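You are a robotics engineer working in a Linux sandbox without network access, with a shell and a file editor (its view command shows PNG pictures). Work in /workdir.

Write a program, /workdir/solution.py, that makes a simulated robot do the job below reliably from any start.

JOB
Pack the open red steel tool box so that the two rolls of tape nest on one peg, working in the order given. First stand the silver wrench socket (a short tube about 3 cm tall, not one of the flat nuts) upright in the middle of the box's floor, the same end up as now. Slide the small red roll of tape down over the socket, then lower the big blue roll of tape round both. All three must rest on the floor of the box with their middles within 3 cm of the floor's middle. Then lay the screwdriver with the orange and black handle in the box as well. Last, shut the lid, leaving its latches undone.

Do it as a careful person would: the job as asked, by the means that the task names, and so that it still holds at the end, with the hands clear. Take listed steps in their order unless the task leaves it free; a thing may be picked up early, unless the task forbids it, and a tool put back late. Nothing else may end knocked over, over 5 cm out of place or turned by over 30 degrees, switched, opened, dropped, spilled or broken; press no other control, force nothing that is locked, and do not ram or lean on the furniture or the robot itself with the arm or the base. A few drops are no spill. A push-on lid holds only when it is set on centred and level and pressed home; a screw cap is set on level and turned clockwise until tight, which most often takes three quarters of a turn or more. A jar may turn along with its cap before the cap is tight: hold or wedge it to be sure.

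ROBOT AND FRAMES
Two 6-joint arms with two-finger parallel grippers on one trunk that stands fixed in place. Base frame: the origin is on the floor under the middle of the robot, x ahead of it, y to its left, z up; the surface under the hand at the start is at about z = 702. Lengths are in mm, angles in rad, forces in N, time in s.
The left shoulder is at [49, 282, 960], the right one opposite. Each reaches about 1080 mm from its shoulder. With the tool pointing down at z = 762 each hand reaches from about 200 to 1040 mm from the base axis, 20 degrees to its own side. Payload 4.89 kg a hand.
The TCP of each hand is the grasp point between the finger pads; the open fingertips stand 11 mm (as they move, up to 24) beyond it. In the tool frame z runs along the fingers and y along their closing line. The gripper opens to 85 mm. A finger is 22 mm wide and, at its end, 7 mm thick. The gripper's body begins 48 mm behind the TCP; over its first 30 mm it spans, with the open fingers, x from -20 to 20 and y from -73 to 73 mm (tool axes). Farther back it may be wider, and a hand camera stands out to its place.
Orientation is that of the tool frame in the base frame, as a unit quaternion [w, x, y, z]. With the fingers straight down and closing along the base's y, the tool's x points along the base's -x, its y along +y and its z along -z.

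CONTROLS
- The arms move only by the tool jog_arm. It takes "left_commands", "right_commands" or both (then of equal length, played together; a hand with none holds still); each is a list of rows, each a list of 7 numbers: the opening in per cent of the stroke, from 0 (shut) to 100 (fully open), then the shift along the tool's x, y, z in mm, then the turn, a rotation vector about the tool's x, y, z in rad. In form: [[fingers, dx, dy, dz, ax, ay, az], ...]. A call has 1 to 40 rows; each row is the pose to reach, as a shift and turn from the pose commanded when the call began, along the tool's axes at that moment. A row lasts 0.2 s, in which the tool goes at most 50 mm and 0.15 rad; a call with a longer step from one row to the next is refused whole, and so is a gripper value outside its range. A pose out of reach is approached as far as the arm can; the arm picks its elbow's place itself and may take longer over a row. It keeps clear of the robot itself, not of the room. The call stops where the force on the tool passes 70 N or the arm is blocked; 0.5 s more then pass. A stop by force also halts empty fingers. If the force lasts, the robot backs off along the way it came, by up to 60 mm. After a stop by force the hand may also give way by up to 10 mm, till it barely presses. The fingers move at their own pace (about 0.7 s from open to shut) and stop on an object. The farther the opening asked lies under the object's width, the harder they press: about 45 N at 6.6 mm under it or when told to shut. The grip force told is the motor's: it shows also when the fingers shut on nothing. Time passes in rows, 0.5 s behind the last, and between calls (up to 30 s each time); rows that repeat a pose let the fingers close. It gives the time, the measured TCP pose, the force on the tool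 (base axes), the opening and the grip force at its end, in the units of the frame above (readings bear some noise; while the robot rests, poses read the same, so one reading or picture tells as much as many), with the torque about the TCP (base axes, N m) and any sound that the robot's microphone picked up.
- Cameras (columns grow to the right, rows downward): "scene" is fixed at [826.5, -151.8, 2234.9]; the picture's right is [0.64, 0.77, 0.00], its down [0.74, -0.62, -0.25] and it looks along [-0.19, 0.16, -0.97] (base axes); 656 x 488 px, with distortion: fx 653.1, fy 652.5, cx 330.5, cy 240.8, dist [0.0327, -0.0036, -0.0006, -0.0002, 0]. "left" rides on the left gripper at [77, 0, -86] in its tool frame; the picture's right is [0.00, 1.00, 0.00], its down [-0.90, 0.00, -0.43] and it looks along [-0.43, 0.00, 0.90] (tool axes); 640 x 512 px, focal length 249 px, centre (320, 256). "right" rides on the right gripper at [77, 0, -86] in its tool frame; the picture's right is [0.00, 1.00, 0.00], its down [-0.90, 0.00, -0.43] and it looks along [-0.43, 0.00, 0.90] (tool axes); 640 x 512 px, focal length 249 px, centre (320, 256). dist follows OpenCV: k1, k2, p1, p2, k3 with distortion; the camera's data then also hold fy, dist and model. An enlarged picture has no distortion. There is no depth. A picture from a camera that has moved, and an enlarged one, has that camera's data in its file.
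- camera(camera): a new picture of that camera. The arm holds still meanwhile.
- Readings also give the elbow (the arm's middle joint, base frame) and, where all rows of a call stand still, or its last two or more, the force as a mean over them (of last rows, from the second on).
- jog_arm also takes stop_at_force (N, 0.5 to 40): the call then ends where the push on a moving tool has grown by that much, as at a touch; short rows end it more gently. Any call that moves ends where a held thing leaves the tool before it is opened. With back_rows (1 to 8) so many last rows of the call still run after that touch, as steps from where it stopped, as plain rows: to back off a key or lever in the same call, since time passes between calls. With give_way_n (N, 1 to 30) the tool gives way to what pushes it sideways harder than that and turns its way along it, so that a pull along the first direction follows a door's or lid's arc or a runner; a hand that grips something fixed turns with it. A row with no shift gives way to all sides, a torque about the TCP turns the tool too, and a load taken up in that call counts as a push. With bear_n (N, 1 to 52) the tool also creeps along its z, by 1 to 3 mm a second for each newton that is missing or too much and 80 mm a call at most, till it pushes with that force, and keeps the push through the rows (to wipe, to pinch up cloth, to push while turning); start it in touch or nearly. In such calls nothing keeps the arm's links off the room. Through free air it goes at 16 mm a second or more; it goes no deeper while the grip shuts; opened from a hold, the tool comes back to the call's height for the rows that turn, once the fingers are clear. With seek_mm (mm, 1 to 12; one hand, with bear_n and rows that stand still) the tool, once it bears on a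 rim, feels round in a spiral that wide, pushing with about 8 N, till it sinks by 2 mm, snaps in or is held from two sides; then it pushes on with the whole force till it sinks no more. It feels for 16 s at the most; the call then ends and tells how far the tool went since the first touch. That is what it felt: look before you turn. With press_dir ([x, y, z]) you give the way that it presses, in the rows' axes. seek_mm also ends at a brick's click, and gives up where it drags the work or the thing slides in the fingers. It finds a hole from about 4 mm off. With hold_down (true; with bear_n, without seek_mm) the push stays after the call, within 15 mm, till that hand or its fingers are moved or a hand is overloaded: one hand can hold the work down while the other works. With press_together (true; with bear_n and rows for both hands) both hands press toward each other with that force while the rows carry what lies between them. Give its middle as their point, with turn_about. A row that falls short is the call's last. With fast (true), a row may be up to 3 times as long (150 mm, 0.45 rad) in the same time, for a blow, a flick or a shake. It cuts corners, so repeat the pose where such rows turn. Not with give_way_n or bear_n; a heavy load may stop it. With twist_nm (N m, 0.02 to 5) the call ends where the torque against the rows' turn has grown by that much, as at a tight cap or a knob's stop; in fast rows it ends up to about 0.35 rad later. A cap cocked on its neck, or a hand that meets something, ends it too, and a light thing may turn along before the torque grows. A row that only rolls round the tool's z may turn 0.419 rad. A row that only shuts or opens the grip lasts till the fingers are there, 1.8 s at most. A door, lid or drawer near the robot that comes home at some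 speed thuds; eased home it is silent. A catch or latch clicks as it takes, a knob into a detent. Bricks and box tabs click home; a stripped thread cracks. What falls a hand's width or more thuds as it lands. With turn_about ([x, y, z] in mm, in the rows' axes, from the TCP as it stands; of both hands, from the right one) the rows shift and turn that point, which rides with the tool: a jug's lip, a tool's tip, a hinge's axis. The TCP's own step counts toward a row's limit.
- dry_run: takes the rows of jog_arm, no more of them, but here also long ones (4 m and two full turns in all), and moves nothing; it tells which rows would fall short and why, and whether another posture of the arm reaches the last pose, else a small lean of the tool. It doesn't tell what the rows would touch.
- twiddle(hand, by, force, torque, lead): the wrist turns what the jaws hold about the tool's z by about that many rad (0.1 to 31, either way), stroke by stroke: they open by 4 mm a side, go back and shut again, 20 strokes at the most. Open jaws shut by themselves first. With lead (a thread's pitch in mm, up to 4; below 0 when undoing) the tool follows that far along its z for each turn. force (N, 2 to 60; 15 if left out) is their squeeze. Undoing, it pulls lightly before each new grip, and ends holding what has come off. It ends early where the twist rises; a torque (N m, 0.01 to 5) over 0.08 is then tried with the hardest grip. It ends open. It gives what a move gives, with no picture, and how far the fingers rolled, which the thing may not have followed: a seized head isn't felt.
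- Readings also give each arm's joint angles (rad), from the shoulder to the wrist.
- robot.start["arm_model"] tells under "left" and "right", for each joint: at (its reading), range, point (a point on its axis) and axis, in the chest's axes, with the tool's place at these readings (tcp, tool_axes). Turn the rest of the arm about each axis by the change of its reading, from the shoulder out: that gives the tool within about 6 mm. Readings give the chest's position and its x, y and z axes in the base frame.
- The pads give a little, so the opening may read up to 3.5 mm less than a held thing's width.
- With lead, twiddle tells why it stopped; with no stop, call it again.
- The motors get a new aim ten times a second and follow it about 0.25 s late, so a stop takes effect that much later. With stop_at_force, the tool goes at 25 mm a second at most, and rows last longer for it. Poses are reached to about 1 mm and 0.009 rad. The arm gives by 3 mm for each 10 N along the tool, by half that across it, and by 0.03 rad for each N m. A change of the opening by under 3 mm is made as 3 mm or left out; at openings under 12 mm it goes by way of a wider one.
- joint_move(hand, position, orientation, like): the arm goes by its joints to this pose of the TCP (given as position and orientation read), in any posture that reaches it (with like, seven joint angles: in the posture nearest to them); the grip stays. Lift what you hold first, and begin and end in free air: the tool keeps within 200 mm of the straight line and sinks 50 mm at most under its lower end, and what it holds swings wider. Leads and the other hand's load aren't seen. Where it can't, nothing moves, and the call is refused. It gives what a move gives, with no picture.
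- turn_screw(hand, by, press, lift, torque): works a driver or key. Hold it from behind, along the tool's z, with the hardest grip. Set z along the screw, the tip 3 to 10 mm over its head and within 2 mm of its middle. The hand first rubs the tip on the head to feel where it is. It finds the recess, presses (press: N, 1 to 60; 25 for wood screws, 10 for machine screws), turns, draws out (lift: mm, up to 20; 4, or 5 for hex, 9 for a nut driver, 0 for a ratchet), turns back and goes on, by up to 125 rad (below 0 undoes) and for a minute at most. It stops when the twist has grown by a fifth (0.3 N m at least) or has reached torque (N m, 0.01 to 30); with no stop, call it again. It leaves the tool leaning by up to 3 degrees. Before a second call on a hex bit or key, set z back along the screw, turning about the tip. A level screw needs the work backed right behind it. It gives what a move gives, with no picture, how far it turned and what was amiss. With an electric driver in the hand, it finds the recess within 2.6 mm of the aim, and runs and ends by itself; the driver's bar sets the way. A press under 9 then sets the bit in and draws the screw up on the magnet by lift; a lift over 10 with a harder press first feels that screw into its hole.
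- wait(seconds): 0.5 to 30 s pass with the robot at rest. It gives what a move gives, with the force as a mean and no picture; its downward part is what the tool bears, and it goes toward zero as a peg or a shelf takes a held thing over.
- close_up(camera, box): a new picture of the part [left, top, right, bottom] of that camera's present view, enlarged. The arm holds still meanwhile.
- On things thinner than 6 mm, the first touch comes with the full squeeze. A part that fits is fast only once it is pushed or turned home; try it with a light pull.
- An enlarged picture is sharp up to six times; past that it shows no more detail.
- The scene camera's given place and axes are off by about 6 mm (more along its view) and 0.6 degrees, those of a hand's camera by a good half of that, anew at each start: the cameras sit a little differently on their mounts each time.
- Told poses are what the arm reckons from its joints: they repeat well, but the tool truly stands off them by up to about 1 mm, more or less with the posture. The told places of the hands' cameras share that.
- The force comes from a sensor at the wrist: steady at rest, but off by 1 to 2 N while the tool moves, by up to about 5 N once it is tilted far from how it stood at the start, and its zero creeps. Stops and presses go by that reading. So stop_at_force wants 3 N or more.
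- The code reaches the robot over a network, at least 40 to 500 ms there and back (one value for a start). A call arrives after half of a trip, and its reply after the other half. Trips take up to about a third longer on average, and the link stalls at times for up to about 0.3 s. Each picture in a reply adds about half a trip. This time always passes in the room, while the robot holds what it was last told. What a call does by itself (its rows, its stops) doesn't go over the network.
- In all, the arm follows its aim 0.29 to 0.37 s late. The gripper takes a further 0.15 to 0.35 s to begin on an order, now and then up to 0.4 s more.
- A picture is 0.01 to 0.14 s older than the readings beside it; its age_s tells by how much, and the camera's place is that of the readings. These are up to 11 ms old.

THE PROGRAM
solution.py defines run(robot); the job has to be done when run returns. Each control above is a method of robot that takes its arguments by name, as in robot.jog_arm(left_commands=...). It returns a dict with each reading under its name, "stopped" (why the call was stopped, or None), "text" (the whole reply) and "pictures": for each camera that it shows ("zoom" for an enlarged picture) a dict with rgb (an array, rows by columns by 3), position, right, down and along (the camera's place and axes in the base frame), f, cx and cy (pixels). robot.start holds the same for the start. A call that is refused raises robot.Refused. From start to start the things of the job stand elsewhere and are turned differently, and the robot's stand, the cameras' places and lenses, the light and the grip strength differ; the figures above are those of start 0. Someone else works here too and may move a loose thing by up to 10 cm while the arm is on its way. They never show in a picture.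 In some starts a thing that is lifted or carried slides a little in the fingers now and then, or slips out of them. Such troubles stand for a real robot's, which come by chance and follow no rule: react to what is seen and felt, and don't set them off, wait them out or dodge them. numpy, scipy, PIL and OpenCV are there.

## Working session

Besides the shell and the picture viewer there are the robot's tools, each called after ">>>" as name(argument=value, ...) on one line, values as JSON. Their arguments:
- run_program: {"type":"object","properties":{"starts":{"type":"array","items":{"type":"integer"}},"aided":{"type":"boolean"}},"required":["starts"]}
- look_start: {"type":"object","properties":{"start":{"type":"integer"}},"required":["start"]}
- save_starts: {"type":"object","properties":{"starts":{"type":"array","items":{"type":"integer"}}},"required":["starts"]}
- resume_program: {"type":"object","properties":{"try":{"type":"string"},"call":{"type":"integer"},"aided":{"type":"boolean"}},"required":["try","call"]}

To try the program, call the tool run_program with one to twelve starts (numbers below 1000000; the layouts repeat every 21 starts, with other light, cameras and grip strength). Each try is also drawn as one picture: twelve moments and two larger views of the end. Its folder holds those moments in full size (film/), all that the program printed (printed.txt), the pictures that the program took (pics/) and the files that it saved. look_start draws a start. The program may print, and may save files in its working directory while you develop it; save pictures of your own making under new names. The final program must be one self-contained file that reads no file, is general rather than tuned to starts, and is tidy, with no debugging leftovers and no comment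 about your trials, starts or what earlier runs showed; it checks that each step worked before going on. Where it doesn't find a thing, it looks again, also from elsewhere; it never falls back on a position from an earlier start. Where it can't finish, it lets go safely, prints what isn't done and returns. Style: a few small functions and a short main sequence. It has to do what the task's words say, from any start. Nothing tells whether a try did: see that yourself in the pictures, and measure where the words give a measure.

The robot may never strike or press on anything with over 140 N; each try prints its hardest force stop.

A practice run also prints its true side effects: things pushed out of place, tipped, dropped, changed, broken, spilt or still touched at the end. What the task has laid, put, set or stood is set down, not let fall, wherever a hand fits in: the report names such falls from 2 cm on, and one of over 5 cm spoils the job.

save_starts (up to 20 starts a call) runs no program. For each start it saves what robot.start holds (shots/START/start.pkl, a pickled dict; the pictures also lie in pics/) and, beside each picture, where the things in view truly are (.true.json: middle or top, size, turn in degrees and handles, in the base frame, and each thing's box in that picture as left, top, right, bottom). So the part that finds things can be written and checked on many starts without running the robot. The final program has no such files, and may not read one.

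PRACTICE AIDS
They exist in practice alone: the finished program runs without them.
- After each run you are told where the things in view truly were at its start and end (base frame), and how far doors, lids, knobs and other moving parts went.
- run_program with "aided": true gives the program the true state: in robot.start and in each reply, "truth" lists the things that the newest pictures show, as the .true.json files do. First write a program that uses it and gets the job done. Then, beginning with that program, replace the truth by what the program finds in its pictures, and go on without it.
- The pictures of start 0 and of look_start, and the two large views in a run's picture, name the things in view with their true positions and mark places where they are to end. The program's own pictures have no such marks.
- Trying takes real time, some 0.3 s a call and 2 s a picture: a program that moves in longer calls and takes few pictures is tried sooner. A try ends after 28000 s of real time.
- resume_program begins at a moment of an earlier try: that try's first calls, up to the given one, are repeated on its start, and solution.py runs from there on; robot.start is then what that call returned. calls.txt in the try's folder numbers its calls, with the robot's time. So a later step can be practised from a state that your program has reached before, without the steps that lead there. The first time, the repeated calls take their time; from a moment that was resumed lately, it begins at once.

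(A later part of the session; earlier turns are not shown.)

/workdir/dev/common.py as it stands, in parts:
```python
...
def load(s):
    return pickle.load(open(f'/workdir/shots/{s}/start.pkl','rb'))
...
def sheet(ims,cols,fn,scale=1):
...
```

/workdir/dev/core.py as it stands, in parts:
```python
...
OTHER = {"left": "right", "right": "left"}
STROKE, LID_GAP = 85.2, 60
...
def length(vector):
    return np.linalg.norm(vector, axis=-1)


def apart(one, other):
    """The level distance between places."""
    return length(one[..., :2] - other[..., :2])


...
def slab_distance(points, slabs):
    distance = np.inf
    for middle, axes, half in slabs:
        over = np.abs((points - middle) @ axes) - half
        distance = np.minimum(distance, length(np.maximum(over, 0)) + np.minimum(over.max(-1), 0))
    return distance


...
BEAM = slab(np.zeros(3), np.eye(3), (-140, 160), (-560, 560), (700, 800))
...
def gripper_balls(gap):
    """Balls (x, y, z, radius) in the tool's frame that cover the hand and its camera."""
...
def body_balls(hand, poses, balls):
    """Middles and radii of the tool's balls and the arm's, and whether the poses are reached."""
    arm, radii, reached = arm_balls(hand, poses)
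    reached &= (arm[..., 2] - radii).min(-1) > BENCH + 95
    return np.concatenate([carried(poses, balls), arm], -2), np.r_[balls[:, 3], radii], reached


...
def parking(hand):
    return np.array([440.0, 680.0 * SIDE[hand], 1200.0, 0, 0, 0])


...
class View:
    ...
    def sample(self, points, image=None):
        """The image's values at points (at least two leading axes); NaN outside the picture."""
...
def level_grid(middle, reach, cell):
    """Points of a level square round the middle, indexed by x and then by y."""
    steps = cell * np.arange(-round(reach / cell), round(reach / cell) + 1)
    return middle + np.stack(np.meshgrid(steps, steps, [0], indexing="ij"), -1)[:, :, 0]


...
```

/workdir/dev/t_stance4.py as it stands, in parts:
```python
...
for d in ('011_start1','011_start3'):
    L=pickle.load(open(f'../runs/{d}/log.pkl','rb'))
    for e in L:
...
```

>>> run_program(starts=[42,43,44,45,46,47,48,49,50,51,52], aided=true)

```text
start 42: the program ran to its end; ended at 1211 s after 629 calls; force stops 0; side effects: none; picture: runs/013_start42/film.png
truly, at the start (base frame, mm): socket middle [317.0, -118.0, 716.0], turned 179.0 degrees; red tool box top [739.0, 239.0, 705.0], turned -91.0 degrees; insulating tape middle [435.0, -363.0, 711.0], turned 119.0 degrees; masking tape middle [496.0, -245.0, 714.0], turned -91.0 degrees; cross screwdriver middle [409.0, 68.0, 717.0], turned 162.0 degrees; tool box lid middle [905.0, 236.0, 896.0], turned to 100.0 degrees (shut 0.0, open 100.0); crimper anvil middle [574.0, 326.0, 819.0], slid to -0.0 (shut 0.0, open 11.0); spark plugs carton middle [615.0, -75.0, 729.0], turned -99.0 degrees; left tool box latch middle [599.0, 382.0, 754.0], turned to 55.3 degrees (shut 0.0, open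 60.0); right tool box latch middle [592.0, 103.0, 752.0], turned to 60.0 degrees (shut 0.0, open 60.0); rubber mallet middle [444.0, 297.0, 732.0], turned -127.0 degrees
truly, at the end (base frame, mm): socket middle [270.0, -200.0, 716.0], turned -174.0 degrees; red tool box top [739.0, 239.0, 705.0], turned -91.0 degrees; insulating tape middle [435.0, -363.0, 711.0], turned 119.0 degrees; masking tape middle [496.0, -245.0, 714.0], turned -91.0 degrees; cross screwdriver middle [409.0, 68.0, 717.0], turned 162.0 degrees; tool box lid middle [905.0, 236.0, 896.0], turned to 100.0 degrees (shut 0.0, open 100.0); fuel bottle cap middle [650.0, -650.0, 886.0], turned -90.0 degrees
truly, parts that move: tool box lid turns from 0 (shut) to 100 (open) degrees: 100 at the start, 100 to 100 on the way, 100 at the end; crimper anvil slides from 0 (shut) to 11 (open) mm: -0 at the start, -0 to -0 on the way, -0 at the end; left tool box latch turns from 0 (shut) to 60 (open) degrees: 55.3 at the start, 55.3 to 55.3 on the way, 55.3 at the end; right tool box latch turns from 0 (shut) to 60 (open) degrees: 60 at the start, 60 to 60 on the way, 60 at the end; crimper jaws turns from 0 (shut) to 6 (open) degrees: -0 at the start, -0 to -0 on the way, -0 at the end; white hub carton right flap turns from -90 (shut) to 176 (open) degrees: 175 at the start, 175 to 175 on the way, 175 at the end

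start 43: the program ran to its end; ended at 589 s after 265 calls; force stops 0; side effects: none; picture: runs/013_start43/film.png
truly, at the start (base frame, mm): socket middle [388.0, -216.0, 716.0], turned 9.0 degrees; red tool box top [789.0, 190.0, 705.0], turned -91.0 degrees; insulating tape middle [391.0, -371.0, 711.0], turned 125.0 degrees; masking tape middle [574.0, -435.0, 714.0], turned 64.0 degrees; cross screwdriver middle [532.0, -148.0, 717.0], turned 63.0 degrees; tool box lid middle [955.0, 186.0, 896.0], turned to 100.0 degrees (shut 0.0, open 100.0); crimper anvil middle [624.0, 276.0, 819.0], slid to -0.0 (shut 0.0, open 11.0); rubber mallet middle [494.0, 247.0, 732.0], turned -127.0 degrees; crimper jaws middle [588.0, 272.0, 728.0], turned to -0.0 degrees (shut 0.0, open 6.0); left tool box latch middle [649.0, 333.0, 754.0], turned to 55.3 degrees (shut 0.0, open 60.0); right tool box latch middle [642.0, 53.0, 752.0], turned to 60.0 degrees (shut 0.0, open 60.0); corner bead crimper middle [604.0, 416.0, 746.0], turned -84.0 degrees
truly, at the end (base frame, mm): cross screwdriver middle [838.0, 252.0, 720.0], turned -62.0 degrees; tool box lid middle [788.0, 189.0, 799.0], turned to -0.0 degrees (shut 0.0, open 100.0); fuel bottle cap middle [700.0, -700.0, 886.0], turned -90.0 degrees
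truly, parts that move: tool box lid turns from 0 (shut) to 100 (open) degrees: 100 at the start, -0 to 100 on the way, -0 at the end; crimper anvil slides from 0 (shut) to 11 (open) mm: -0 at the start, -0 to -0 on the way, -0 at the end; crimper jaws turns from 0 (shut) to 6 (open) degrees: -0 at the start, -0 to -0 on the way, -0 at the end; left tool box latch turns from 0 (shut) to 60 (open) degrees: 55.3 at the start, 55.1 to 55.4 on the way, 55.1 at the end; right tool box latch turns from 0 (shut) to 60 (open) degrees: 60 at the start, 60 to 60 on the way, 60 at the end; white hub carton right flap turns from -90 (shut) to 176 (open) degrees: 175 at the start, 175 to 175 on the way, 175 at the end; green brake pad box lid turns from 0 (shut) to 150 (open) degrees: -0 at the start, -0 to -0 on the way, -0 at the end; blue brake pad box lid turns from 0 (shut) to 150 (open) degrees: -0 at the start, -0 to -0 on the way, -0 at the end

start 44: the program ran to its end; ended at 614 s after 261 calls; force stops 0; side effects: none; picture: runs/013_start44/film.png
truly, at the start (base frame, mm): socket middle [543.0, 49.0, 716.0], turned 149.0 degrees; red tool box top [739.0, 189.0, 705.0], turned -91.0 degrees; insulating tape middle [384.0, -421.0, 711.0], turned -138.0 degrees; masking tape middle [362.0, -161.0, 714.0], turned -51.0 degrees; cross screwdriver middle [504.0, -86.0, 717.0], turned -101.0 degrees; tool box lid middle [905.0, 186.0, 896.0], turned to 100.0 degrees (shut 0.0, open 100.0); crimper anvil middle [574.0, 276.0, 819.0], slid to -0.0 (shut 0.0, open 11.0); left tool box latch middle [599.0, 332.0, 754.0], turned to 55.3 degrees (shut 0.0, open 60.0); rubber mallet middle [444.0, 247.0, 732.0], turned -127.0 degrees; crimper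 jaws middle [538.0, 272.0, 728.0], turned to -0.0 degrees (shut 0.0, open 6.0); corner bead crimper middle [554.0, 416.0, 746.0], turned -84.0 degrees; spark plugs carton middle [615.0, -125.0, 729.0], turned -99.0 degrees; right tool box latch middle [592.0, 53.0, 752.0], turned to 60.0 degrees (shut 0.0, open 60.0)
truly, at the end (base frame, mm): socket middle [735.0, 191.0, 719.0], turned 151.0 degrees; insulating tape middle [735.0, 190.0, 714.0], turned 177.0 degrees; masking tape middle [737.0, 196.0, 717.0], turned -27.0 degrees; tool box lid middle [731.0, 189.0, 799.0], turned to -0.0 degrees (shut 0.0, open 100.0); fuel bottle cap middle [650.0, -700.0, 886.0], turned -90.0 degrees
truly, parts that move: tool box lid turns from 0 (shut) to 100 (open) degrees: 100 at the start, -0 to 100 on the way, -0 at the end; crimper anvil slides from 0 (shut) to 11 (open) mm: -0 at the start, -0 to -0 on the way, -0 at the end; left tool box latch turns from 0 (shut) to 60 (open) degrees: 55.3 at the start, 47.2 to 55.4 on the way, 47.3 at the end; crimper jaws turns from 0 (shut) to 6 (open) degrees: -0 at the start, -0 to -0 on the way, -0 at the end; right tool box latch turns from 0 (shut) to 60 (open) degrees: 60 at the start, 60 to 60 on the way, 60 at the end; white hub carton right flap turns from -90 (shut) to 176 (open) degrees: 175 at the start, 175 to 175 on the way, 175 at the end; green brake pad box lid turns from 0 (shut) to 150 (open) degrees: -0 at the start, -0 to -0 on the way, -0 at the end; blue brake pad box lid turns from 0 (shut) to 150 (open) degrees: -0 at the start, -0 to -0 on the way, -0 at the end

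start 45: the program ran to its end; ended at 750 s after 304 calls; force stops 0; side effects: none; picture: runs/013_start45/film.png
truly, at the start (base frame, mm): socket middle [491.0, -108.0, 716.0], turned -109.0 degrees; red tool box top [789.0, 189.0, 705.0], turned -91.0 degrees; insulating tape middle [516.0, -372.0, 711.0], turned 16.0 degrees; masking tape middle [345.0, -187.0, 714.0], turned -128.0 degrees; cross screwdriver middle [484.0, 15.0, 717.0], turned 160.0 degrees; tool box lid middle [955.0, 185.0, 896.0], turned to 100.0 degrees (shut 0.0, open 100.0); crimper anvil middle [624.0, 276.0, 819.0], slid to -0.0 (shut 0.0, open 11.0); left tool box latch middle [649.0, 332.0, 754.0], turned to 55.3 degrees (shut 0.0, open 60.0); rubber mallet middle [494.0, 247.0, 732.0], turned -127.0 degrees; corner bead crimper middle [604.0, 416.0, 746.0], turned -84.0 degrees; crimper jaws middle [588.0, 272.0, 728.0], turned to -0.0 degrees (shut 0.0, open 6.0)
truly, at the end (base frame, mm): cross screwdriver middle [742.0, 126.0, 713.0], turned 118.0 degrees; tool box lid middle [788.0, 189.0, 799.0], turned to -0.0 degrees (shut 0.0, open 100.0); fuel bottle cap middle [700.0, -700.0, 886.0], turned -90.0 degrees
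truly, parts that move: tool box lid turns from 0 (shut) to 100 (open) degrees: 100 at the start, -0 to 100 on the way, -0 at the end; crimper anvil slides from 0 (shut) to 11 (open) mm: -0 at the start, -0 to -0 on the way, -0 at the end; left tool box latch turns from 0 (shut) to 60 (open) degrees: 55.3 at the start, 55.2 to 55.5 on the way, 55.2 at the end; crimper jaws turns from 0 (shut) to 6 (open) degrees: -0 at the start, -0 to -0 on the way, -0 at the end; right tool box latch turns from 0 (shut) to 60 (open) degrees: 60 at the start, 60 to 60 on the way, 60 at the end; green brake pad box lid turns from 0 (shut) to 150 (open) degrees: -0 at the start, -0 to -0 on the way, -0 at the end; white hub carton right flap turns from -90 (shut) to 176 (open) degrees: 175 at the start, 175 to 175 on the way, 175 at the end; blue brake pad box lid turns from 0 (shut) to 150 (open) degrees: -0 at the start, -0 to -0 on the way, -0 at the end

start 46: the program ran to its end; ended at 827 s after 471 calls; force stops 0; side effects: none; picture: runs/013_start46/film.png
truly, at the start (base frame, mm): socket middle [414.0, 5.0, 716.0], turned 78.0 degrees; red tool box top [739.0, 189.0, 705.0], turned -91.0 degrees; insulating tape middle [505.0, -207.0, 711.0], turned -94.0 degrees; masking tape middle [335.0, -339.0, 714.0], turned 10.0 degrees; cross screwdriver middle [258.0, -24.0, 717.0], turned 93.0 degrees; tool box lid middle [905.0, 186.0, 896.0], turned to 100.0 degrees (shut 0.0, open 100.0); crimper anvil middle [574.0, 276.0, 819.0], slid to -0.0 (shut 0.0, open 11.0); left tool box latch middle [599.0, 332.0, 754.0], turned to 55.3 degrees (shut 0.0, open 60.0); rubber mallet middle [444.0, 247.0, 732.0], turned -127.0 degrees; crimper jaws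 middle [538.0, 272.0, 728.0], turned to -0.0 degrees (shut 0.0, open 6.0); corner bead crimper middle [554.0, 416.0, 746.0], turned -84.0 degrees; right tool box latch middle [592.0, 53.0, 752.0], turned to 60.0 degrees (shut 0.0, open 60.0); blue brake pad box lid middle [633.0, 537.0, 756.0], turned to -0.0 degrees (shut 0.0, open 150.0); red tool box middle [739.0, 189.0, 740.0], turned -91.0 degrees
truly, at the end (base frame, mm): socket middle [745.0, 188.0, 719.0], turned 106.0 degrees; red tool box top [739.0, 189.0, 705.0], turned -91.0 degrees; insulating tape middle [746.0, 187.0, 714.0], turned -94.0 degrees; masking tape middle [335.0, -339.0, 714.0], turned 10.0 degrees; cross screwdriver middle [258.0, -24.0, 717.0], turned 93.0 degrees; tool box lid middle [905.0, 186.0, 896.0], turned to 100.0 degrees (shut 0.0, open 100.0); fuel bottle cap middle [650.0, -700.0, 886.0], turned -90.0 degrees
truly, parts that move: tool box lid turns from 0 (shut) to 100 (open) degrees: 100 at the start, 100 to 100 on the way, 100 at the end; crimper anvil slides from 0 (shut) to 11 (open) mm: -0 at the start, -0 to -0 on the way, -0 at the end; left tool box latch turns from 0 (shut) to 60 (open) degrees: 55.3 at the start, 55.3 to 55.4 on the way, 55.4 at the end; crimper jaws turns from 0 (shut) to 6 (open) degrees: -0 at the start, -0 to -0 on the way, -0 at the end; right tool box latch turns from 0 (shut) to 60 (open) degrees: 60 at the start, 60 to 60 on the way, 60 at the end; blue brake pad box lid turns from 0 (shut) to 150 (open) degrees: -0 at the start, -0 to -0 on the way, -0 at the end; white hub carton right flap turns from -90 (shut) to 176 (open) degrees: 175 at the start, 175 to 175 on the way, 175 at the end; green brake pad box lid turns from 0 (shut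) to 150 (open) degrees: -0 at the start, -0 to -0 on the way, -0 at the end

start 47: the program ran to its end; ended at 586 s after 267 calls; force stops 0; side effects: none; picture: runs/013_start47/film.png
truly, at the start (base frame, mm): socket middle [430.0, 9.0, 716.0], turned -143.0 degrees; red tool box top [789.0, 140.0, 705.0], turned -91.0 degrees; insulating tape middle [354.0, -213.0, 711.0], turned 42.0 degrees; masking tape middle [703.0, -344.0, 714.0], turned 158.0 degrees; cross screwdriver middle [522.0, -76.0, 717.0], turned 66.0 degrees; tool box lid middle [955.0, 136.0, 896.0], turned to 100.0 degrees (shut 0.0, open 100.0); crimper anvil middle [624.0, 226.0, 819.0], slid to -0.0 (shut 0.0, open 11.0); spark plugs carton middle [665.0, -175.0, 729.0], turned -99.0 degrees; rubber mallet middle [494.0, 197.0, 732.0], turned -127.0 degrees; left tool box latch middle [649.0, 283.0, 754.0], turned to 55.3 degrees (shut 0.0, open 60.0); crimper jaws middle [588.0, 222.0, 728.0], turned to -0.0 degrees (shut 0.0, open 6.0)
truly, at the end (base frame, mm): cross screwdriver middle [767.0, 220.0, 720.0], turned -131.0 degrees; tool box lid middle [788.0, 139.0, 799.0], turned to -0.0 degrees (shut 0.0, open 100.0); fuel bottle cap middle [700.0, -750.0, 886.0], turned -90.0 degrees
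truly, parts that move: tool box lid turns from 0 (shut) to 100 (open) degrees: 100 at the start, -0 to 100 on the way, -0 at the end; crimper anvil slides from 0 (shut) to 11 (open) mm: -0 at the start, -0 to -0 on the way, -0 at the end; left tool box latch turns from 0 (shut) to 60 (open) degrees: 55.3 at the start, 55.1 to 55.5 on the way, 55.1 at the end; crimper jaws turns from 0 (shut) to 6 (open) degrees: -0 at the start, -0 to -0 on the way, -0 at the end; right tool box latch turns from 0 (shut) to 60 (open) degrees: 60 at the start, 60 to 60 on the way, 60 at the end; white hub carton right flap turns from -90 (shut) to 176 (open) degrees: 175 at the start, 175 to 175 on the way, 175 at the end; green brake pad box lid turns from 0 (shut) to 150 (open) degrees: -0 at the start, -0 to -0 on the way, -0 at the end; blue brake pad box lid turns from 0 (shut) to 150 (open) degrees: -0 at the start, -0 to -0 on the way, -0 at the end

start 48: the program ran to its end; ended at 1776 s after 1063 calls; force stops 0; side effects: none; picture: runs/013_start48/film.png
truly, at the start (base frame, mm): socket middle [281.0, -269.0, 716.0], turned -5.0 degrees; red tool box top [739.0, 139.0, 705.0], turned -91.0 degrees; insulating tape middle [352.0, -305.0, 711.0], turned -22.0 degrees; masking tape middle [490.0, -407.0, 714.0], turned -109.0 degrees; cross screwdriver middle [403.0, -40.0, 717.0], turned -158.0 degrees; tool box lid middle [905.0, 136.0, 896.0], turned to 100.0 degrees (shut 0.0, open 100.0); crimper anvil middle [574.0, 226.0, 819.0], slid to -0.0 (shut 0.0, open 11.0); left tool box latch middle [599.0, 282.0, 754.0], turned to 55.3 degrees (shut 0.0, open 60.0); rubber mallet middle [444.0, 197.0, 732.0], turned -127.0 degrees; crimper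 jaws middle [538.0, 222.0, 728.0], turned to -0.0 degrees (shut 0.0, open 6.0); right tool box latch middle [592.0, 3.0, 752.0], turned to 60.0 degrees (shut 0.0, open 60.0); spark plugs carton middle [615.0, -175.0, 729.0], turned -99.0 degrees; corner bead crimper middle [554.0, 366.0, 746.0], turned -84.0 degrees
truly, at the end (base frame, mm): socket middle [281.0, -269.0, 716.0], turned -5.0 degrees; red tool box top [739.0, 139.0, 705.0], turned -91.0 degrees; insulating tape middle [352.0, -305.0, 711.0], turned -22.0 degrees; masking tape middle [490.0, -407.0, 714.0], turned -109.0 degrees; cross screwdriver middle [403.0, -40.0, 717.0], turned -158.0 degrees; tool box lid middle [905.0, 136.0, 896.0], turned to 100.0 degrees (shut 0.0, open 100.0); fuel bottle cap middle [650.0, -750.0, 886.0], turned -90.0 degrees
truly, parts that move: tool box lid turns from 0 (shut) to 100 (open) degrees: 100 at the start, 100 to 100 on the way, 100 at the end; crimper anvil slides from 0 (shut) to 11 (open) mm: -0 at the start, -0 to -0 on the way, -0 at the end; left tool box latch turns from 0 (shut) to 60 (open) degrees: 55.3 at the start, 55.3 to 55.3 on the way, 55.3 at the end; crimper jaws turns from 0 (shut) to 6 (open) degrees: -0 at the start, -0 to -0 on the way, -0 at the end; right tool box latch turns from 0 (shut) to 60 (open) degrees: 60 at the start, 60 to 60 on the way, 60 at the end; white hub carton right flap turns from -90 (shut) to 176 (open) degrees: 175 at the start, 175 to 175 on the way, 175 at the end

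start 49: the program ran to its end; ended at 571 s after 266 calls; force stops 0; side effects: none; picture: runs/013_start49/film.png
truly, at the start (base frame, mm): socket middle [408.0, -200.0, 716.0], turned 146.0 degrees; red tool box top [739.0, 139.0, 705.0], turned -91.0 degrees; insulating tape middle [369.0, -429.0, 711.0], turned 174.0 degrees; masking tape middle [594.0, -395.0, 714.0], turned 11.0 degrees; cross screwdriver middle [330.0, -81.0, 717.0], turned -148.0 degrees; tool box lid middle [905.0, 136.0, 896.0], turned to 100.0 degrees (shut 0.0, open 100.0); crimper anvil middle [574.0, 226.0, 819.0], slid to -0.0 (shut 0.0, open 11.0); left tool box latch middle [599.0, 282.0, 754.0], turned to 55.3 degrees (shut 0.0, open 60.0); rubber mallet middle [444.0, 197.0, 732.0], turned -127.0 degrees; crimper jaws middle [538.0, 222.0, 728.0], turned to -0.0 degrees (shut 0.0, open 6.0); corner bead crimper middle [554.0, 366.0, 746.0], turned -84.0 degrees; right tool box latch middle [592.0, 3.0, 752.0], turned to 60.0 degrees (shut 0.0, open 60.0); red tool box middle [739.0, 139.0, 740.0], turned -91.0 degrees
truly, at the end (base frame, mm): socket middle [740.0, 138.0, 719.0], turned -158.0 degrees; insulating tape middle [743.0, 136.0, 714.0], turned 129.0 degrees; tool box lid middle [738.0, 139.0, 799.0], turned to -0.0 degrees (shut 0.0, open 100.0); fuel bottle cap middle [650.0, -750.0, 886.0], turned -90.0 degrees
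truly, parts that move: tool box lid turns from 0 (shut) to 100 (open) degrees: 100 at the start, -0 to 100 on the way, -0 at the end; crimper anvil slides from 0 (shut) to 11 (open) mm: -0 at the start, -0 to -0 on the way, -0 at the end; left tool box latch turns from 0 (shut) to 60 (open) degrees: 55.3 at the start, 55.3 to 55.4 on the way, 55.4 at the end; crimper jaws turns from 0 (shut) to 6 (open) degrees: -0 at the start, -0 to -0 on the way, -0 at the end; right tool box latch turns from 0 (shut) to 60 (open) degrees: 60 at the start, 60 to 60 on the way, 60 at the end; white hub carton right flap turns from -90 (shut) to 176 (open) degrees: 175 at the start, 175 to 175 on the way, 175 at the end; green brake pad box lid turns from 0 (shut) to 150 (open) degrees: -0 at the start, -0 to -0 on the way, -0 at the end; parts scale tare button slides from 0 (shut) to 2 (open) mm: -0 at the start, -0 to -0 on the way, -0 at the end

start 50: the program ran to its end; ended at 6806 s after 3822 calls; force stops 0; side effects: none; picture: runs/013_start50/film.png
truly, at the start (base frame, mm): socket middle [262.0, -255.0, 716.0], turned 19.0 degrees; red tool box top [739.0, 189.0, 705.0], turned -91.0 degrees; insulating tape middle [346.0, -95.0, 711.0], turned 165.0 degrees; masking tape middle [451.0, -433.0, 714.0], turned -107.0 degrees; cross screwdriver middle [334.0, 25.0, 717.0], turned 6.0 degrees; tool box lid middle [905.0, 186.0, 896.0], turned to 100.0 degrees (shut 0.0, open 100.0); crimper anvil middle [574.0, 276.0, 819.0], slid to -0.0 (shut 0.0, open 11.0); right tool box latch middle [592.0, 53.0, 752.0], turned to 60.0 degrees (shut 0.0, open 60.0); crimper jaws middle [538.0, 272.0, 728.0], turned to -0.0 degrees (shut 0.0, open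 6.0); rubber mallet middle [444.0, 247.0, 732.0], turned -127.0 degrees; left tool box latch middle [599.0, 332.0, 754.0], turned to 55.3 degrees (shut 0.0, open 60.0); corner bead crimper middle [554.0, 416.0, 746.0], turned -84.0 degrees; red tool box middle [739.0, 189.0, 740.0], turned -91.0 degrees; spark plugs carton middle [615.0, -125.0, 729.0], turned -99.0 degrees
truly, at the end (base frame, mm): socket middle [262.0, -255.0, 716.0], turned 19.0 degrees; red tool box top [739.0, 189.0, 705.0], turned -91.0 degrees; insulating tape middle [346.0, -95.0, 711.0], turned 165.0 degrees; masking tape middle [451.0, -433.0, 714.0], turned -107.0 degrees; cross screwdriver middle [334.0, 25.0, 717.0], turned 6.0 degrees; tool box lid middle [905.0, 186.0, 896.0], turned to 100.0 degrees (shut 0.0, open 100.0); fuel bottle cap middle [650.0, -700.0, 886.0], turned -90.0 degrees
truly, parts that move: tool box lid turns from 0 (shut) to 100 (open) degrees: 100 at the start, 100 to 100 on the way, 100 at the end; crimper anvil slides from 0 (shut) to 11 (open) mm: -0 at the start, -0 to -0 on the way, -0 at the end; right tool box latch turns from 0 (shut) to 60 (open) degrees: 60 at the start, 60 to 60 on the way, 60 at the end; crimper jaws turns from 0 (shut) to 6 (open) degrees: -0 at the start, -0 to -0 on the way, -0 at the end; left tool box latch turns from 0 (shut) to 60 (open) degrees: 55.3 at the start, 53.8 to 55.3 on the way, 53.8 at the end; white hub carton right flap turns from -90 (shut) to 176 (open) degrees: 175 at the start, 175 to 175 on the way, 175 at the end; parts scale tare button slides from 0 (shut) to 2 (open) mm: -0 at the start, -0 to -0 on the way, -0 at the end; green brake pad box lid turns from 0 (shut) to 150 (open) degrees: -0 at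 the start, -0 to -0 on the way, -0 at the end

start 51: the program ran to its end; ended at 532 s after 264 calls; force stops 0; side effects: none; picture: runs/013_start51/film.png
truly, at the start (base frame, mm): socket middle [383.0, -89.0, 716.0], turned -48.0 degrees; red tool box top [789.0, 190.0, 705.0], turned -91.0 degrees; insulating tape middle [525.0, -191.0, 711.0], turned -79.0 degrees; masking tape middle [385.0, -374.0, 714.0], turned -25.0 degrees; cross screwdriver middle [408.0, -30.0, 717.0], turned -2.0 degrees; tool box lid middle [955.0, 186.0, 896.0], turned to 100.0 degrees (shut 0.0, open 100.0); crimper anvil middle [624.0, 276.0, 819.0], slid to -0.0 (shut 0.0, open 11.0); left tool box latch middle [649.0, 333.0, 754.0], turned to 55.3 degrees (shut 0.0, open 60.0); rubber mallet middle [494.0, 247.0, 732.0], turned -127.0 degrees; crimper jaws middle [588.0, 272.0, 728.0], turned to -0.0 degrees (shut 0.0, open 6.0); corner bead crimper middle [604.0, 416.0, 746.0], turned -84.0 degrees; right tool box latch middle [642.0, 53.0, 752.0], turned to 60.0 degrees (shut 0.0, open 60.0); spark plugs carton middle [665.0, -125.0, 729.0], turned -99.0 degrees
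truly, at the end (base frame, mm): cross screwdriver middle [744.0, 125.0, 720.0], turned 118.0 degrees; tool box lid middle [788.0, 189.0, 799.0], turned to -0.0 degrees (shut 0.0, open 100.0); fuel bottle cap middle [700.0, -700.0, 886.0], turned -90.0 degrees
truly, parts that move: tool box lid turns from 0 (shut) to 100 (open) degrees: 100 at the start, -0 to 100 on the way, -0 at the end; crimper anvil slides from 0 (shut) to 11 (open) mm: -0 at the start, -0 to -0 on the way, -0 at the end; left tool box latch turns from 0 (shut) to 60 (open) degrees: 55.3 at the start, 55.2 to 55.5 on the way, 55.2 at the end; crimper jaws turns from 0 (shut) to 6 (open) degrees: -0 at the start, -0 to -0 on the way, -0 at the end; right tool box latch turns from 0 (shut) to 60 (open) degrees: 60 at the start, 60 to 60 on the way, 60 at the end; white hub carton right flap turns from -90 (shut) to 176 (open) degrees: 175 at the start, 175 to 175 on the way, 175 at the end; green brake pad box lid turns from 0 (shut) to 150 (open) degrees: -0 at the start, -0 to -0 on the way, -0 at the end; blue brake pad box lid turns from 0 (shut) to 150 (open) degrees: -0 at the start, -0 to -0 on the way, -0 at the end

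start 52: the program ran to its end; ended at 529 s after 231 calls; force stops 0; side effects: none; picture: runs/013_start52/film.png
truly, at the start (base frame, mm): socket middle [499.0, 64.0, 716.0], turned -104.0 degrees; red tool box top [724.0, 228.0, 705.0], turned 89.0 degrees; insulating tape middle [323.0, 6.0, 711.0], turned 26.0 degrees; masking tape middle [483.0, -244.0, 714.0], turned -40.0 degrees; cross screwdriver middle [340.0, 80.0, 717.0], turned 0.0 degrees; tool box lid middle [558.0, 233.0, 896.0], turned to 100.0 degrees (shut 0.0, open 100.0); crimper anvil middle [518.0, 344.0, 819.0], slid to -0.0 (shut 0.0, open 11.0); spark plugs carton middle [565.0, -75.0, 729.0], turned -99.0 degrees; blue brake pad box lid middle [583.0, 587.0, 756.0], turned to -0.0 degrees (shut 0.0, open 150.0); green brake pad box lid middle [746.0, 589.0, 763.0], turned to -0.0 degrees (shut 0.0, open 150.0); blue brake pad box middle [605.0, 590.0, 732.0], turned -84.0 degrees; corner bead crimper middle [495.0, 484.0, 746.0], turned -82.0 degrees
truly, at the end (base frame, mm): socket middle [722.0, 227.0, 719.0], turned -15.0 degrees; red tool box top [724.0, 228.0, 705.0], turned 89.0 degrees; insulating tape middle [721.0, 225.0, 714.0], turned 70.0 degrees; cross screwdriver middle [718.0, 108.0, 720.0], turned -161.0 degrees; tool box lid middle [725.0, 228.0, 799.0], turned to -0.0 degrees (shut 0.0, open 100.0); fuel bottle cap middle [600.0, -650.0, 886.0], turned -90.0 degrees
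truly, parts that move: tool box lid turns from 0 (shut) to 100 (open) degrees: 100 at the start, -0 to 100 on the way, -0 at the end; crimper anvil slides from 0 (shut) to 11 (open) mm: -0 at the start, -0 to -0 on the way, -0 at the end; blue brake pad box lid turns from 0 (shut) to 150 (open) degrees: -0 at the start, -0 to -0 on the way, -0 at the end; green brake pad box lid turns from 0 (shut) to 150 (open) degrees: -0 at the start, -0 to -0 on the way, -0 at the end; left tool box latch turns from 0 (shut) to 60 (open) degrees: 60 at the start, 60 to 60 on the way, 60 at the end; right tool box latch turns from 0 (shut) to 60 (open) degrees: 60 at the start, 60 to 60 on the way, 60 at the end; white hub carton right flap turns from -90 (shut) to 176 (open) degrees: 175 at the start, 175 to 175 on the way, 175 at the end; crimper jaws turns from 0 (shut) to 6 (open) degrees: -0 at the start, -0 to -0 on the way, -0 at the end
```

```bash
cd /workdir/runs; for s in 42 46 48 50; do echo == $s; grep -E "!!|STOP|again|done|WARN" 013_start$s/out.txt | cut -c1-170 | head -5; grep -E "again" 013_start$s/out.txt | sort | uniq -c; done; sed -n 5,22p 013_start48/out.txt | cut -c1-150;  sed -n 5,16p 013_start50/out.txt | cut -c1-150
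```

```text
== 42
   !! take: Trouble('the socket has been moved') pose [316.3 -118.3 788.5 -0.79 0.01 -0.00] gap 46.4 t=136.4
trying again: the socket has been moved
   !! travel: Trouble('the left hand finds no free way') pose [269.3 -201.4 1087.2 -0.26 0.00 0.00] gap 85.1 t=195.1
trying again: the left hand finds no free way
   !! travel: Trouble('the left hand finds no free way') pose [270.1 -200.9 1087.5 -0.26 0.00 -0.01] gap 85.1 t=250.3
     19 trying again: the left hand finds no free way
      1 trying again: the socket has been moved
== 46
   !! take: Trouble('the socket could not be gripped') pose [414.1 5.1 732.6 -0.53 0.00 -0.00] gap 0.0 t=127.4
trying again: the socket could not be gripped
   !! travel: Trouble('the left hand finds no free way') pose [324.6 -330.3 1092.1 1.28 0.01 0.00] gap 84.8 t=324.7
trying again: the left hand finds no free way
   !! travel: Trouble('the left hand finds no free way') pose [324.9 -332.4 1086.5 1.28 0.01 -0.00] gap 84.8 t=355.0
     17 trying again: the left hand finds no free way
      1 trying again: the socket could not be gripped
== 48
   !! travel: Trouble('the left hand finds no free way') pose [439.2 680.8 1197.6 -0.00 -0.00 -0.00] gap 85.2 t=150.1
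trying again: the left hand finds no free way
   !! travel: Trouble('the left hand finds no free way') pose [439.3 680.7 1194.8 0.00 -0.01 0.00] gap 85.2 t=235.8
trying again: the left hand finds no free way
   !! travel: Trouble('the left hand finds no free way') pose [437.5 680.5 1198.9 0.00 -0.00 0.00] gap 85.2 t=321.8
     20 trying again: the left hand finds no free way
== 50
   !! take: Trouble('the socket could not be gripped') pose [511.5 574.1 741.7 -0.27 0.01 -0.40] gap 0.0 t=404.1
trying again: the socket could not be gripped
   !! locate: Trouble('the socket is not to be seen') pose [400.0 599.2 1087.2 3.20 0.00 -0.00] gap 85.2 t=745.8
trying again: the socket is not to be seen
   !! locate: Trouble('the socket is not to be seen') pose [400.0 599.8 1086.7 3.19 0.00 0.00] gap 85.2 t=1084.7
      1 trying again: the socket could not be gripped
     19 trying again: the socket is not to be seen
    64 #31 find_box (86.08 Box([755.3 142.6 702.0] -1.6 100.2))
    80 #40 look left [755.3 142.6] (600,)
    80 #40 refit_box 132.01 Box([740.5 138.1 702.0] -1.2 100.3)[739.0, 139.0, 705.0]
    95 #49 look left [450.0 -80.0] (250,)
    95 #49 find 4v socket (0.53 [320.5 -74.0 702.0 0.00]) TRUE [281.0, -269.0, 716.0] tilt 0 yaw -5.0
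   109 #58 look left [320.5 -74.0] (190,)
   109 #58 find 4v socket (0.52 [318.5 -74.0 702.0 0.00]) TRUE [281.0, -269.0, 716.0] tilt 0 yaw -5.0
   122 #67 look left [318.5 -74.0] (190,)
   122 #67 find 4v socket (0.43 [403.5 -41.0 702.0 0.00]) TRUE [281.0, -269.0, 716.0] tilt 0 yaw -5.0
   143 #77 look right [450.0 -420.0] (250,)
   143 #77 find 4v socket (0.86 [280.5 -270.0 705.0 0.00]) TRUE [281.0, -269.0, 716.0] tilt 0 yaw -5.0
   !! travel: Trouble('the left hand finds no free way') pose [439.2 680.8 1197.6 -0.00 -0.00 -0.00] gap 85.2 t=150.1
trying again: the left hand finds no free way
   166 #92 look left [740.5 138.1] (600, 190)
   166 #92 refit_box 131.07 Box([740.1 139.5 702.0] -1.4 100.4)[739.0, 139.0, 705.0]
   166 #92 count_packed 0
   181 #101 look left [450.0 -80.0] (250,)
   181 #101 find 4v socket (0.51 [320.5 -74.0 702.0 0.00]) TRUE [281.0, -269.0, 716.0] tilt 0 yaw -5.0
    65 #31 find_box (81.29 Box([731.9 191.3 702.0] 358.1 99.2))
    82 #40 look left [731.9 191.3] (600,)
    82 #40 refit_box 110.83 Box([740.5 190.2 702.0] 358.7 100.5)[739.0, 189.0, 705.0]
    97 #49 look left [450.0 -80.0] (250,)
    97 #49 find 4v socket (0.53 [425.0 30.0 702.0 0.00]) TRUE [262.0, -255.0, 716.0] tilt 0 yaw 19.0
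   111 #58 look left [425.0 30.0] (190,)
   111 #58 find 4v socket (0.52 [424.0 33.0 702.0 0.00]) TRUE [262.0, -255.0, 716.0] tilt 0 yaw 19.0
   125 #67 look left [424.0 33.0] (190,)
   125 #67 find 4v socket (0.43 [336.0 25.0 702.0 0.00]) TRUE [262.0, -255.0, 716.0] tilt 0 yaw 19.0
   145 #77 look right [450.0 -420.0] (250,)
   145 #77 find 4v socket (0.35 [240.0 -445.0 702.0 0.00]) TRUE [262.0, -255.0, 716.0] tilt 0 yaw 19.0
   162 #86 look right [760.0 -260.0] (250,)
```

```bash
cd /workdir/runs; for s in 43 44 45 47 49 51 52; do echo == $s; grep -E "!!|STOP|done|WARN|SOUND" 013_start$s/out.txt | cut -c1-150 | head -12; grep refit 013_start$s/out.txt | awk '{printf "%s ",$4}'; echo; done
```

```text
== 43
   !! take: Trouble('the red tape has been moved') pose [392.0 -373.1 780.2 -1.04 -0.01 0.00] gap 82.4 t=218.6
   SOUND heard: thud 566.6
done: the box is packed and shut
124.72 127.64 123.61 126.64 123.99 125.74 
== 44
   STOP stopped in row 6 (right hand): the held thing left the tool; the commanded pose is now the measured one
   !! follow: Trouble('a thing slipped out of the fingers') pose [514.4 -34.3 870.3 1.37 0.00 0.00] gap 0.0 t=437.7
   SOUND heard: thud 591.9
done: the box is packed and shut
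112.38 119.36 119.32 117.37 116.99 116.35 
== 45
   STOP stopped in row 15 (left hand): the held thing left the tool; the commanded pose is now the measured one
   SOUND heard: thud 259.4
   !! follow: Trouble('a thing slipped out of the fingers') pose [790.2 189.4 881.7 -0.52 0.00 -0.10] gap 0.0 t=259.4
   STOP stopped in row 6 (left hand): the held thing left the tool; the commanded pose is now the measured one
   !! follow: Trouble('a thing slipped out of the fingers') pose [532.5 -2.5 869.6 -0.35 0.00 -0.01] gap 0.0 t=548.5
   SOUND heard: thud 724.0
done: the box is packed and shut
112.98 125.46 124.89 123.53 124.26 123.55 122.67 
== 47
   !! take: Trouble('the blue tape could not be gripped') pose [715.0 -390.4 739.0 0.26 0.00 0.00] gap 0.0 t=300.5
   SOUND heard: thud 559.1
done: the box is packed and shut
119.05 122.45 120.48 117.90 119.45 118.84 
== 49
   !! take: Trouble('the socket has been moved') pose [407.4 -201.6 787.9 0.26 0.00 0.01] gap 46.4 t=129.5
   SOUND heard: thud 547.9
done: the box is packed and shut
121.19 124.57 122.25 128.25 126.23 125.93 
== 51
   STOP stopped in row 4 (left hand): the held thing left the tool; the commanded pose is now the measured one
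   SOUND heard: thud 206.3
   !! follow: Trouble('a thing slipped out of the fingers') pose [611.3 -68.2 882.4 -0.17 -0.00 0.00] gap 48.7 t=206.3
   SOUND heard: thud 511.0
done: the box is packed and shut
136.22 129.04 128.33 126.92 129.74 126.88 
== 52
   SOUND heard: thud 508.1
done: the box is packed and shut
136.67 145.43 141.00 142.02 139.79 
```

```bash
cd /workdir/runs; grep best_move 013_start42/out.txt | head -3; grep best_move 013_start46/out.txt | sed -n 4,5p;  grep best_move 013_start48/out.txt | head -1; sed -n 17,60p 013_start50/out.txt | grep -v look | cut -c1-120; cd ../dev; cat > t_route.py <<'E'
from core import *
import core
for g,start in (([270,-200,733,-0.26,0,0],None),):
    pass
def diag(hand,pose,gap=46):
    pose=np.array(pose,float); balls=gripper_balls(gap)
    m,r,reached=body_balls(hand,pose,balls)
    beam=(slab_distance(m,[BEAM])-r).min()
    p=body_balls(OTHER[hand],parking(OTHER[hand]),gripper_balls(STROKE))
    d=min((length(m-a)-b-30-r).min() for a,b in zip(*p[:2]) if b>40)
    return reached,round(beam),round(d)
for xy in ((270,-200),(281,-269),(325,-331)):
  for z in (733,800,882,1000,1087): print(xy,z,diag('left',[*xy,z,-0.8,0,0]),diag('right',[*xy,z,-0.8,0,0]))
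E
python t_route.py
```

```text
   122 #58 best_move Move(socket left grip [316.5 -118.5 732.8 -0.79 -0.00 0.00] rel [740.9 240.4 735.8 -0.26 -0.00 0.00])
   162 #86 find 4v socket (0.53 [845.5 -380.0 702.0 0.00]) TRUE [262.0, -255.0, 716.0] tilt 0 yaw 19.0
   177 #95 find 4v socket (0.58 [844.0 -279.5 702.0 0.00]) TRUE [262.0, -255.0, 716.0] tilt 0 yaw 19.0
   191 #104 find 4v socket (0.56 [844.0 -280.5 702.0 0.00]) TRUE [262.0, -255.0, 716.0] tilt 0 yaw 19.0
   205 #113 find 4v socket (0.58 [844.0 -379.0 702.0 0.00]) TRUE [262.0, -255.0, 716.0] tilt 0 yaw 19.0
   222 #122 find 4v socket (0.39 [354.5 121.0 702.0 0.00]) TRUE [262.0, -255.0, 716.0] tilt 0 yaw 19.0
   244 #132 find 4v socket (0.26 [660.5 -72.5 705.0 0.00]) TRUE [262.0, -255.0, 716.0] tilt 0 yaw 19.0
   266 #142 find 4v socket (0.91 [845.5 -746.0 705.0 0.00]) TRUE [262.0, -255.0, 716.0] tilt 0 yaw 19.0
   280 #151 find 4v socket (0.57 [876.0 -615.5 702.0 0.00]) TRUE [262.0, -255.0, 716.0] tilt 0 yaw 19.0
   295 #160 find 4v socket (0.88 [844.5 -746.0 705.0 0.00]) TRUE [262.0, -255.0, 716.0] tilt 0 yaw 19.0
   309 #169 find 4v socket (0.59 [876.5 -617.0 705.0 0.00]) TRUE [262.0, -255.0, 716.0] tilt 0 yaw 19.0
   330 #179 find 4v socket (0.36 [742.0 688.5 705.0 0.00]) TRUE [262.0, -255.0, 716.0] tilt 0 yaw 19.0
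   350 #189 find 4v socket (0.40 [238.5 -883.5 705.0 0.00]) TRUE [262.0, -255.0, 716.0] tilt 0 yaw 19.0
   372 #199 find 4v socket (0.53 [516.0 571.5 702.0 0.00]) TRUE [262.0, -255.0, 716.0] tilt 0 yaw 19.0
   386 #208 find 4v socket (0.61 [517.5 571.5 705.0 0.00]) TRUE [262.0, -255.0, 716.0] tilt 0 yaw 19.0
   386 #208 best_move Move(socket left grip [512.3 572.9 739.0 -0.26 -0.00 -0.40] rel [737.8 194.8 739.0 -1.05 -0.00 -0.
   399 #212 still_there True TRUE [262.0, -255.0, 716.0] tilt 0 yaw 19.0
   !! take: Trouble('the socket could not be gripped') pose [511.5 574.1 741.7 -0.27 0.01 -0.40] gap 0.0 t=404.1
trying again: the socket could not be gripped
   426 #229 refit_box 115.94 Box([740.1 190.0 702.0] 358.6 100.5)[739.0, 189.0, 705.0]
   426 #229 find 4v socket (0.07 [758.6 229.0 705.0 0.00]) TRUE [262.0, -255.0, 716.0] tilt 0 yaw 19.0
   426 #229 find 4v red tape (0.07 [748.6 218.5 705.0 0.00]) TRUE [346.0, -95.0, 711.0] tilt 0 yaw 165.0
   426 #229 count_packed 0
   441 #238 find 4v socket (0.55 [518.8 562.4 702.0 0.00]) TRUE [262.0, -255.0, 716.0] tilt 0 yaw 19.0
   455 #247 find 4v socket (0.47 [557.8 571.4 705.0 0.00]) TRUE [262.0, -255.0, 716.0] tilt 0 yaw 19.0
   472 #256 find 4v socket (0.55 [424.5 30.5 702.0 0.00]) TRUE [262.0, -255.0, 716.0] tilt 0 yaw 19.0
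   486 #265 find 4v socket (0.53 [423.5 32.0 702.0 0.00]) TRUE [262.0, -255.0, 716.0] tilt 0 yaw 19.0
(270, -200) 733 (np.True_, 41, 30) (np.False_, 41, 377)
(270, -200) 800 (np.True_, 71, 26) (np.False_, 71, 364)
(270, -200) 882 (np.True_, 92, -3) (np.True_, 92, 358)
(270, -200) 1000 (np.True_, 92, -1) (np.True_, 92, 348)
(270, -200) 1087 (np.True_, 92, -2) (np.True_, 92, 341)
(281, -269) 733 (np.True_, 51, -8) (np.False_, 51, 405)
(281, -269) 800 (np.True_, 81, -8) (np.False_, 81, 433)
(281, -269) 882 (np.True_, 92, -38) (np.False_, 92, 427)
(281, -269) 1000 (np.True_, 92, -29) (np.True_, 92, 417)
(281, -269) 1087 (np.True_, 92, -23) (np.True_, 92, 411)
(325, -331) 733 (np.True_, 92, -1) (np.False_, 92, 441)
(325, -331) 800 (np.True_, 92, -1) (np.False_, 92, 416)
(325, -331) 882 (np.True_, 92, 1) (np.False_, 92, 431)
(325, -331) 1000 (np.True_, 92, 6) (np.True_, 92, 443)
(325, -331) 1087 (np.True_, 92, 8) (np.True_, 92, 444)
```

```bash
cd /workdir/dev; ls -la ../runs/013_start50/log.pkl; cat > t_false.py <<'E'
import pickle,glob,numpy as np,cv2,sys
import core,logs
from core import *
from common import sheet
ims=[]; keep=[]
for d in sorted(glob.glob('../runs/013_start*')):
    L=pickle.load(open(d+'/log.pkl','rb')); seen=[]
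    for e in L:
        if e['tag']=='find' and e['args'][1].name=='socket' and e['result'][0]>0.45:
            sc,sp=e['result']; V=e['args'][0]; t=np.array(e['truth']['socket']['centre'])
            key=(sp,e['args'][2])
            if any(apart(sp,a)<15 and apart(e['args'][2],b)<15 for a,b in seen): continue
            seen.append(key); true=apart(sp,t)<8
            keep.append((d[-2:],true,sc,sp,V,e['args'][2]))
    del L
pickle.dump(keep,open('sock_cands.pkl','wb'))
for r,true,sc,sp,V,pl in keep:
    if not true and sc>0.52:
        im=np.hstack([logs.u8(v.sample(level_grid(sp[:3]+[0,0,14],45,0.6))) for v in V[:2]]); cv2.putText(im,f'{r} {sc:.2f} {sp[:2].round()}',(3,15),0,.5,(255,255,0)); ims.append(im)
sheet(ims,5,'a.png')
E
python t_false.py
```

```text
-rw-r--r-- 1 agent agent 1654106219 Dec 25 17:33 ../runs/013_start50/log.pkl
```

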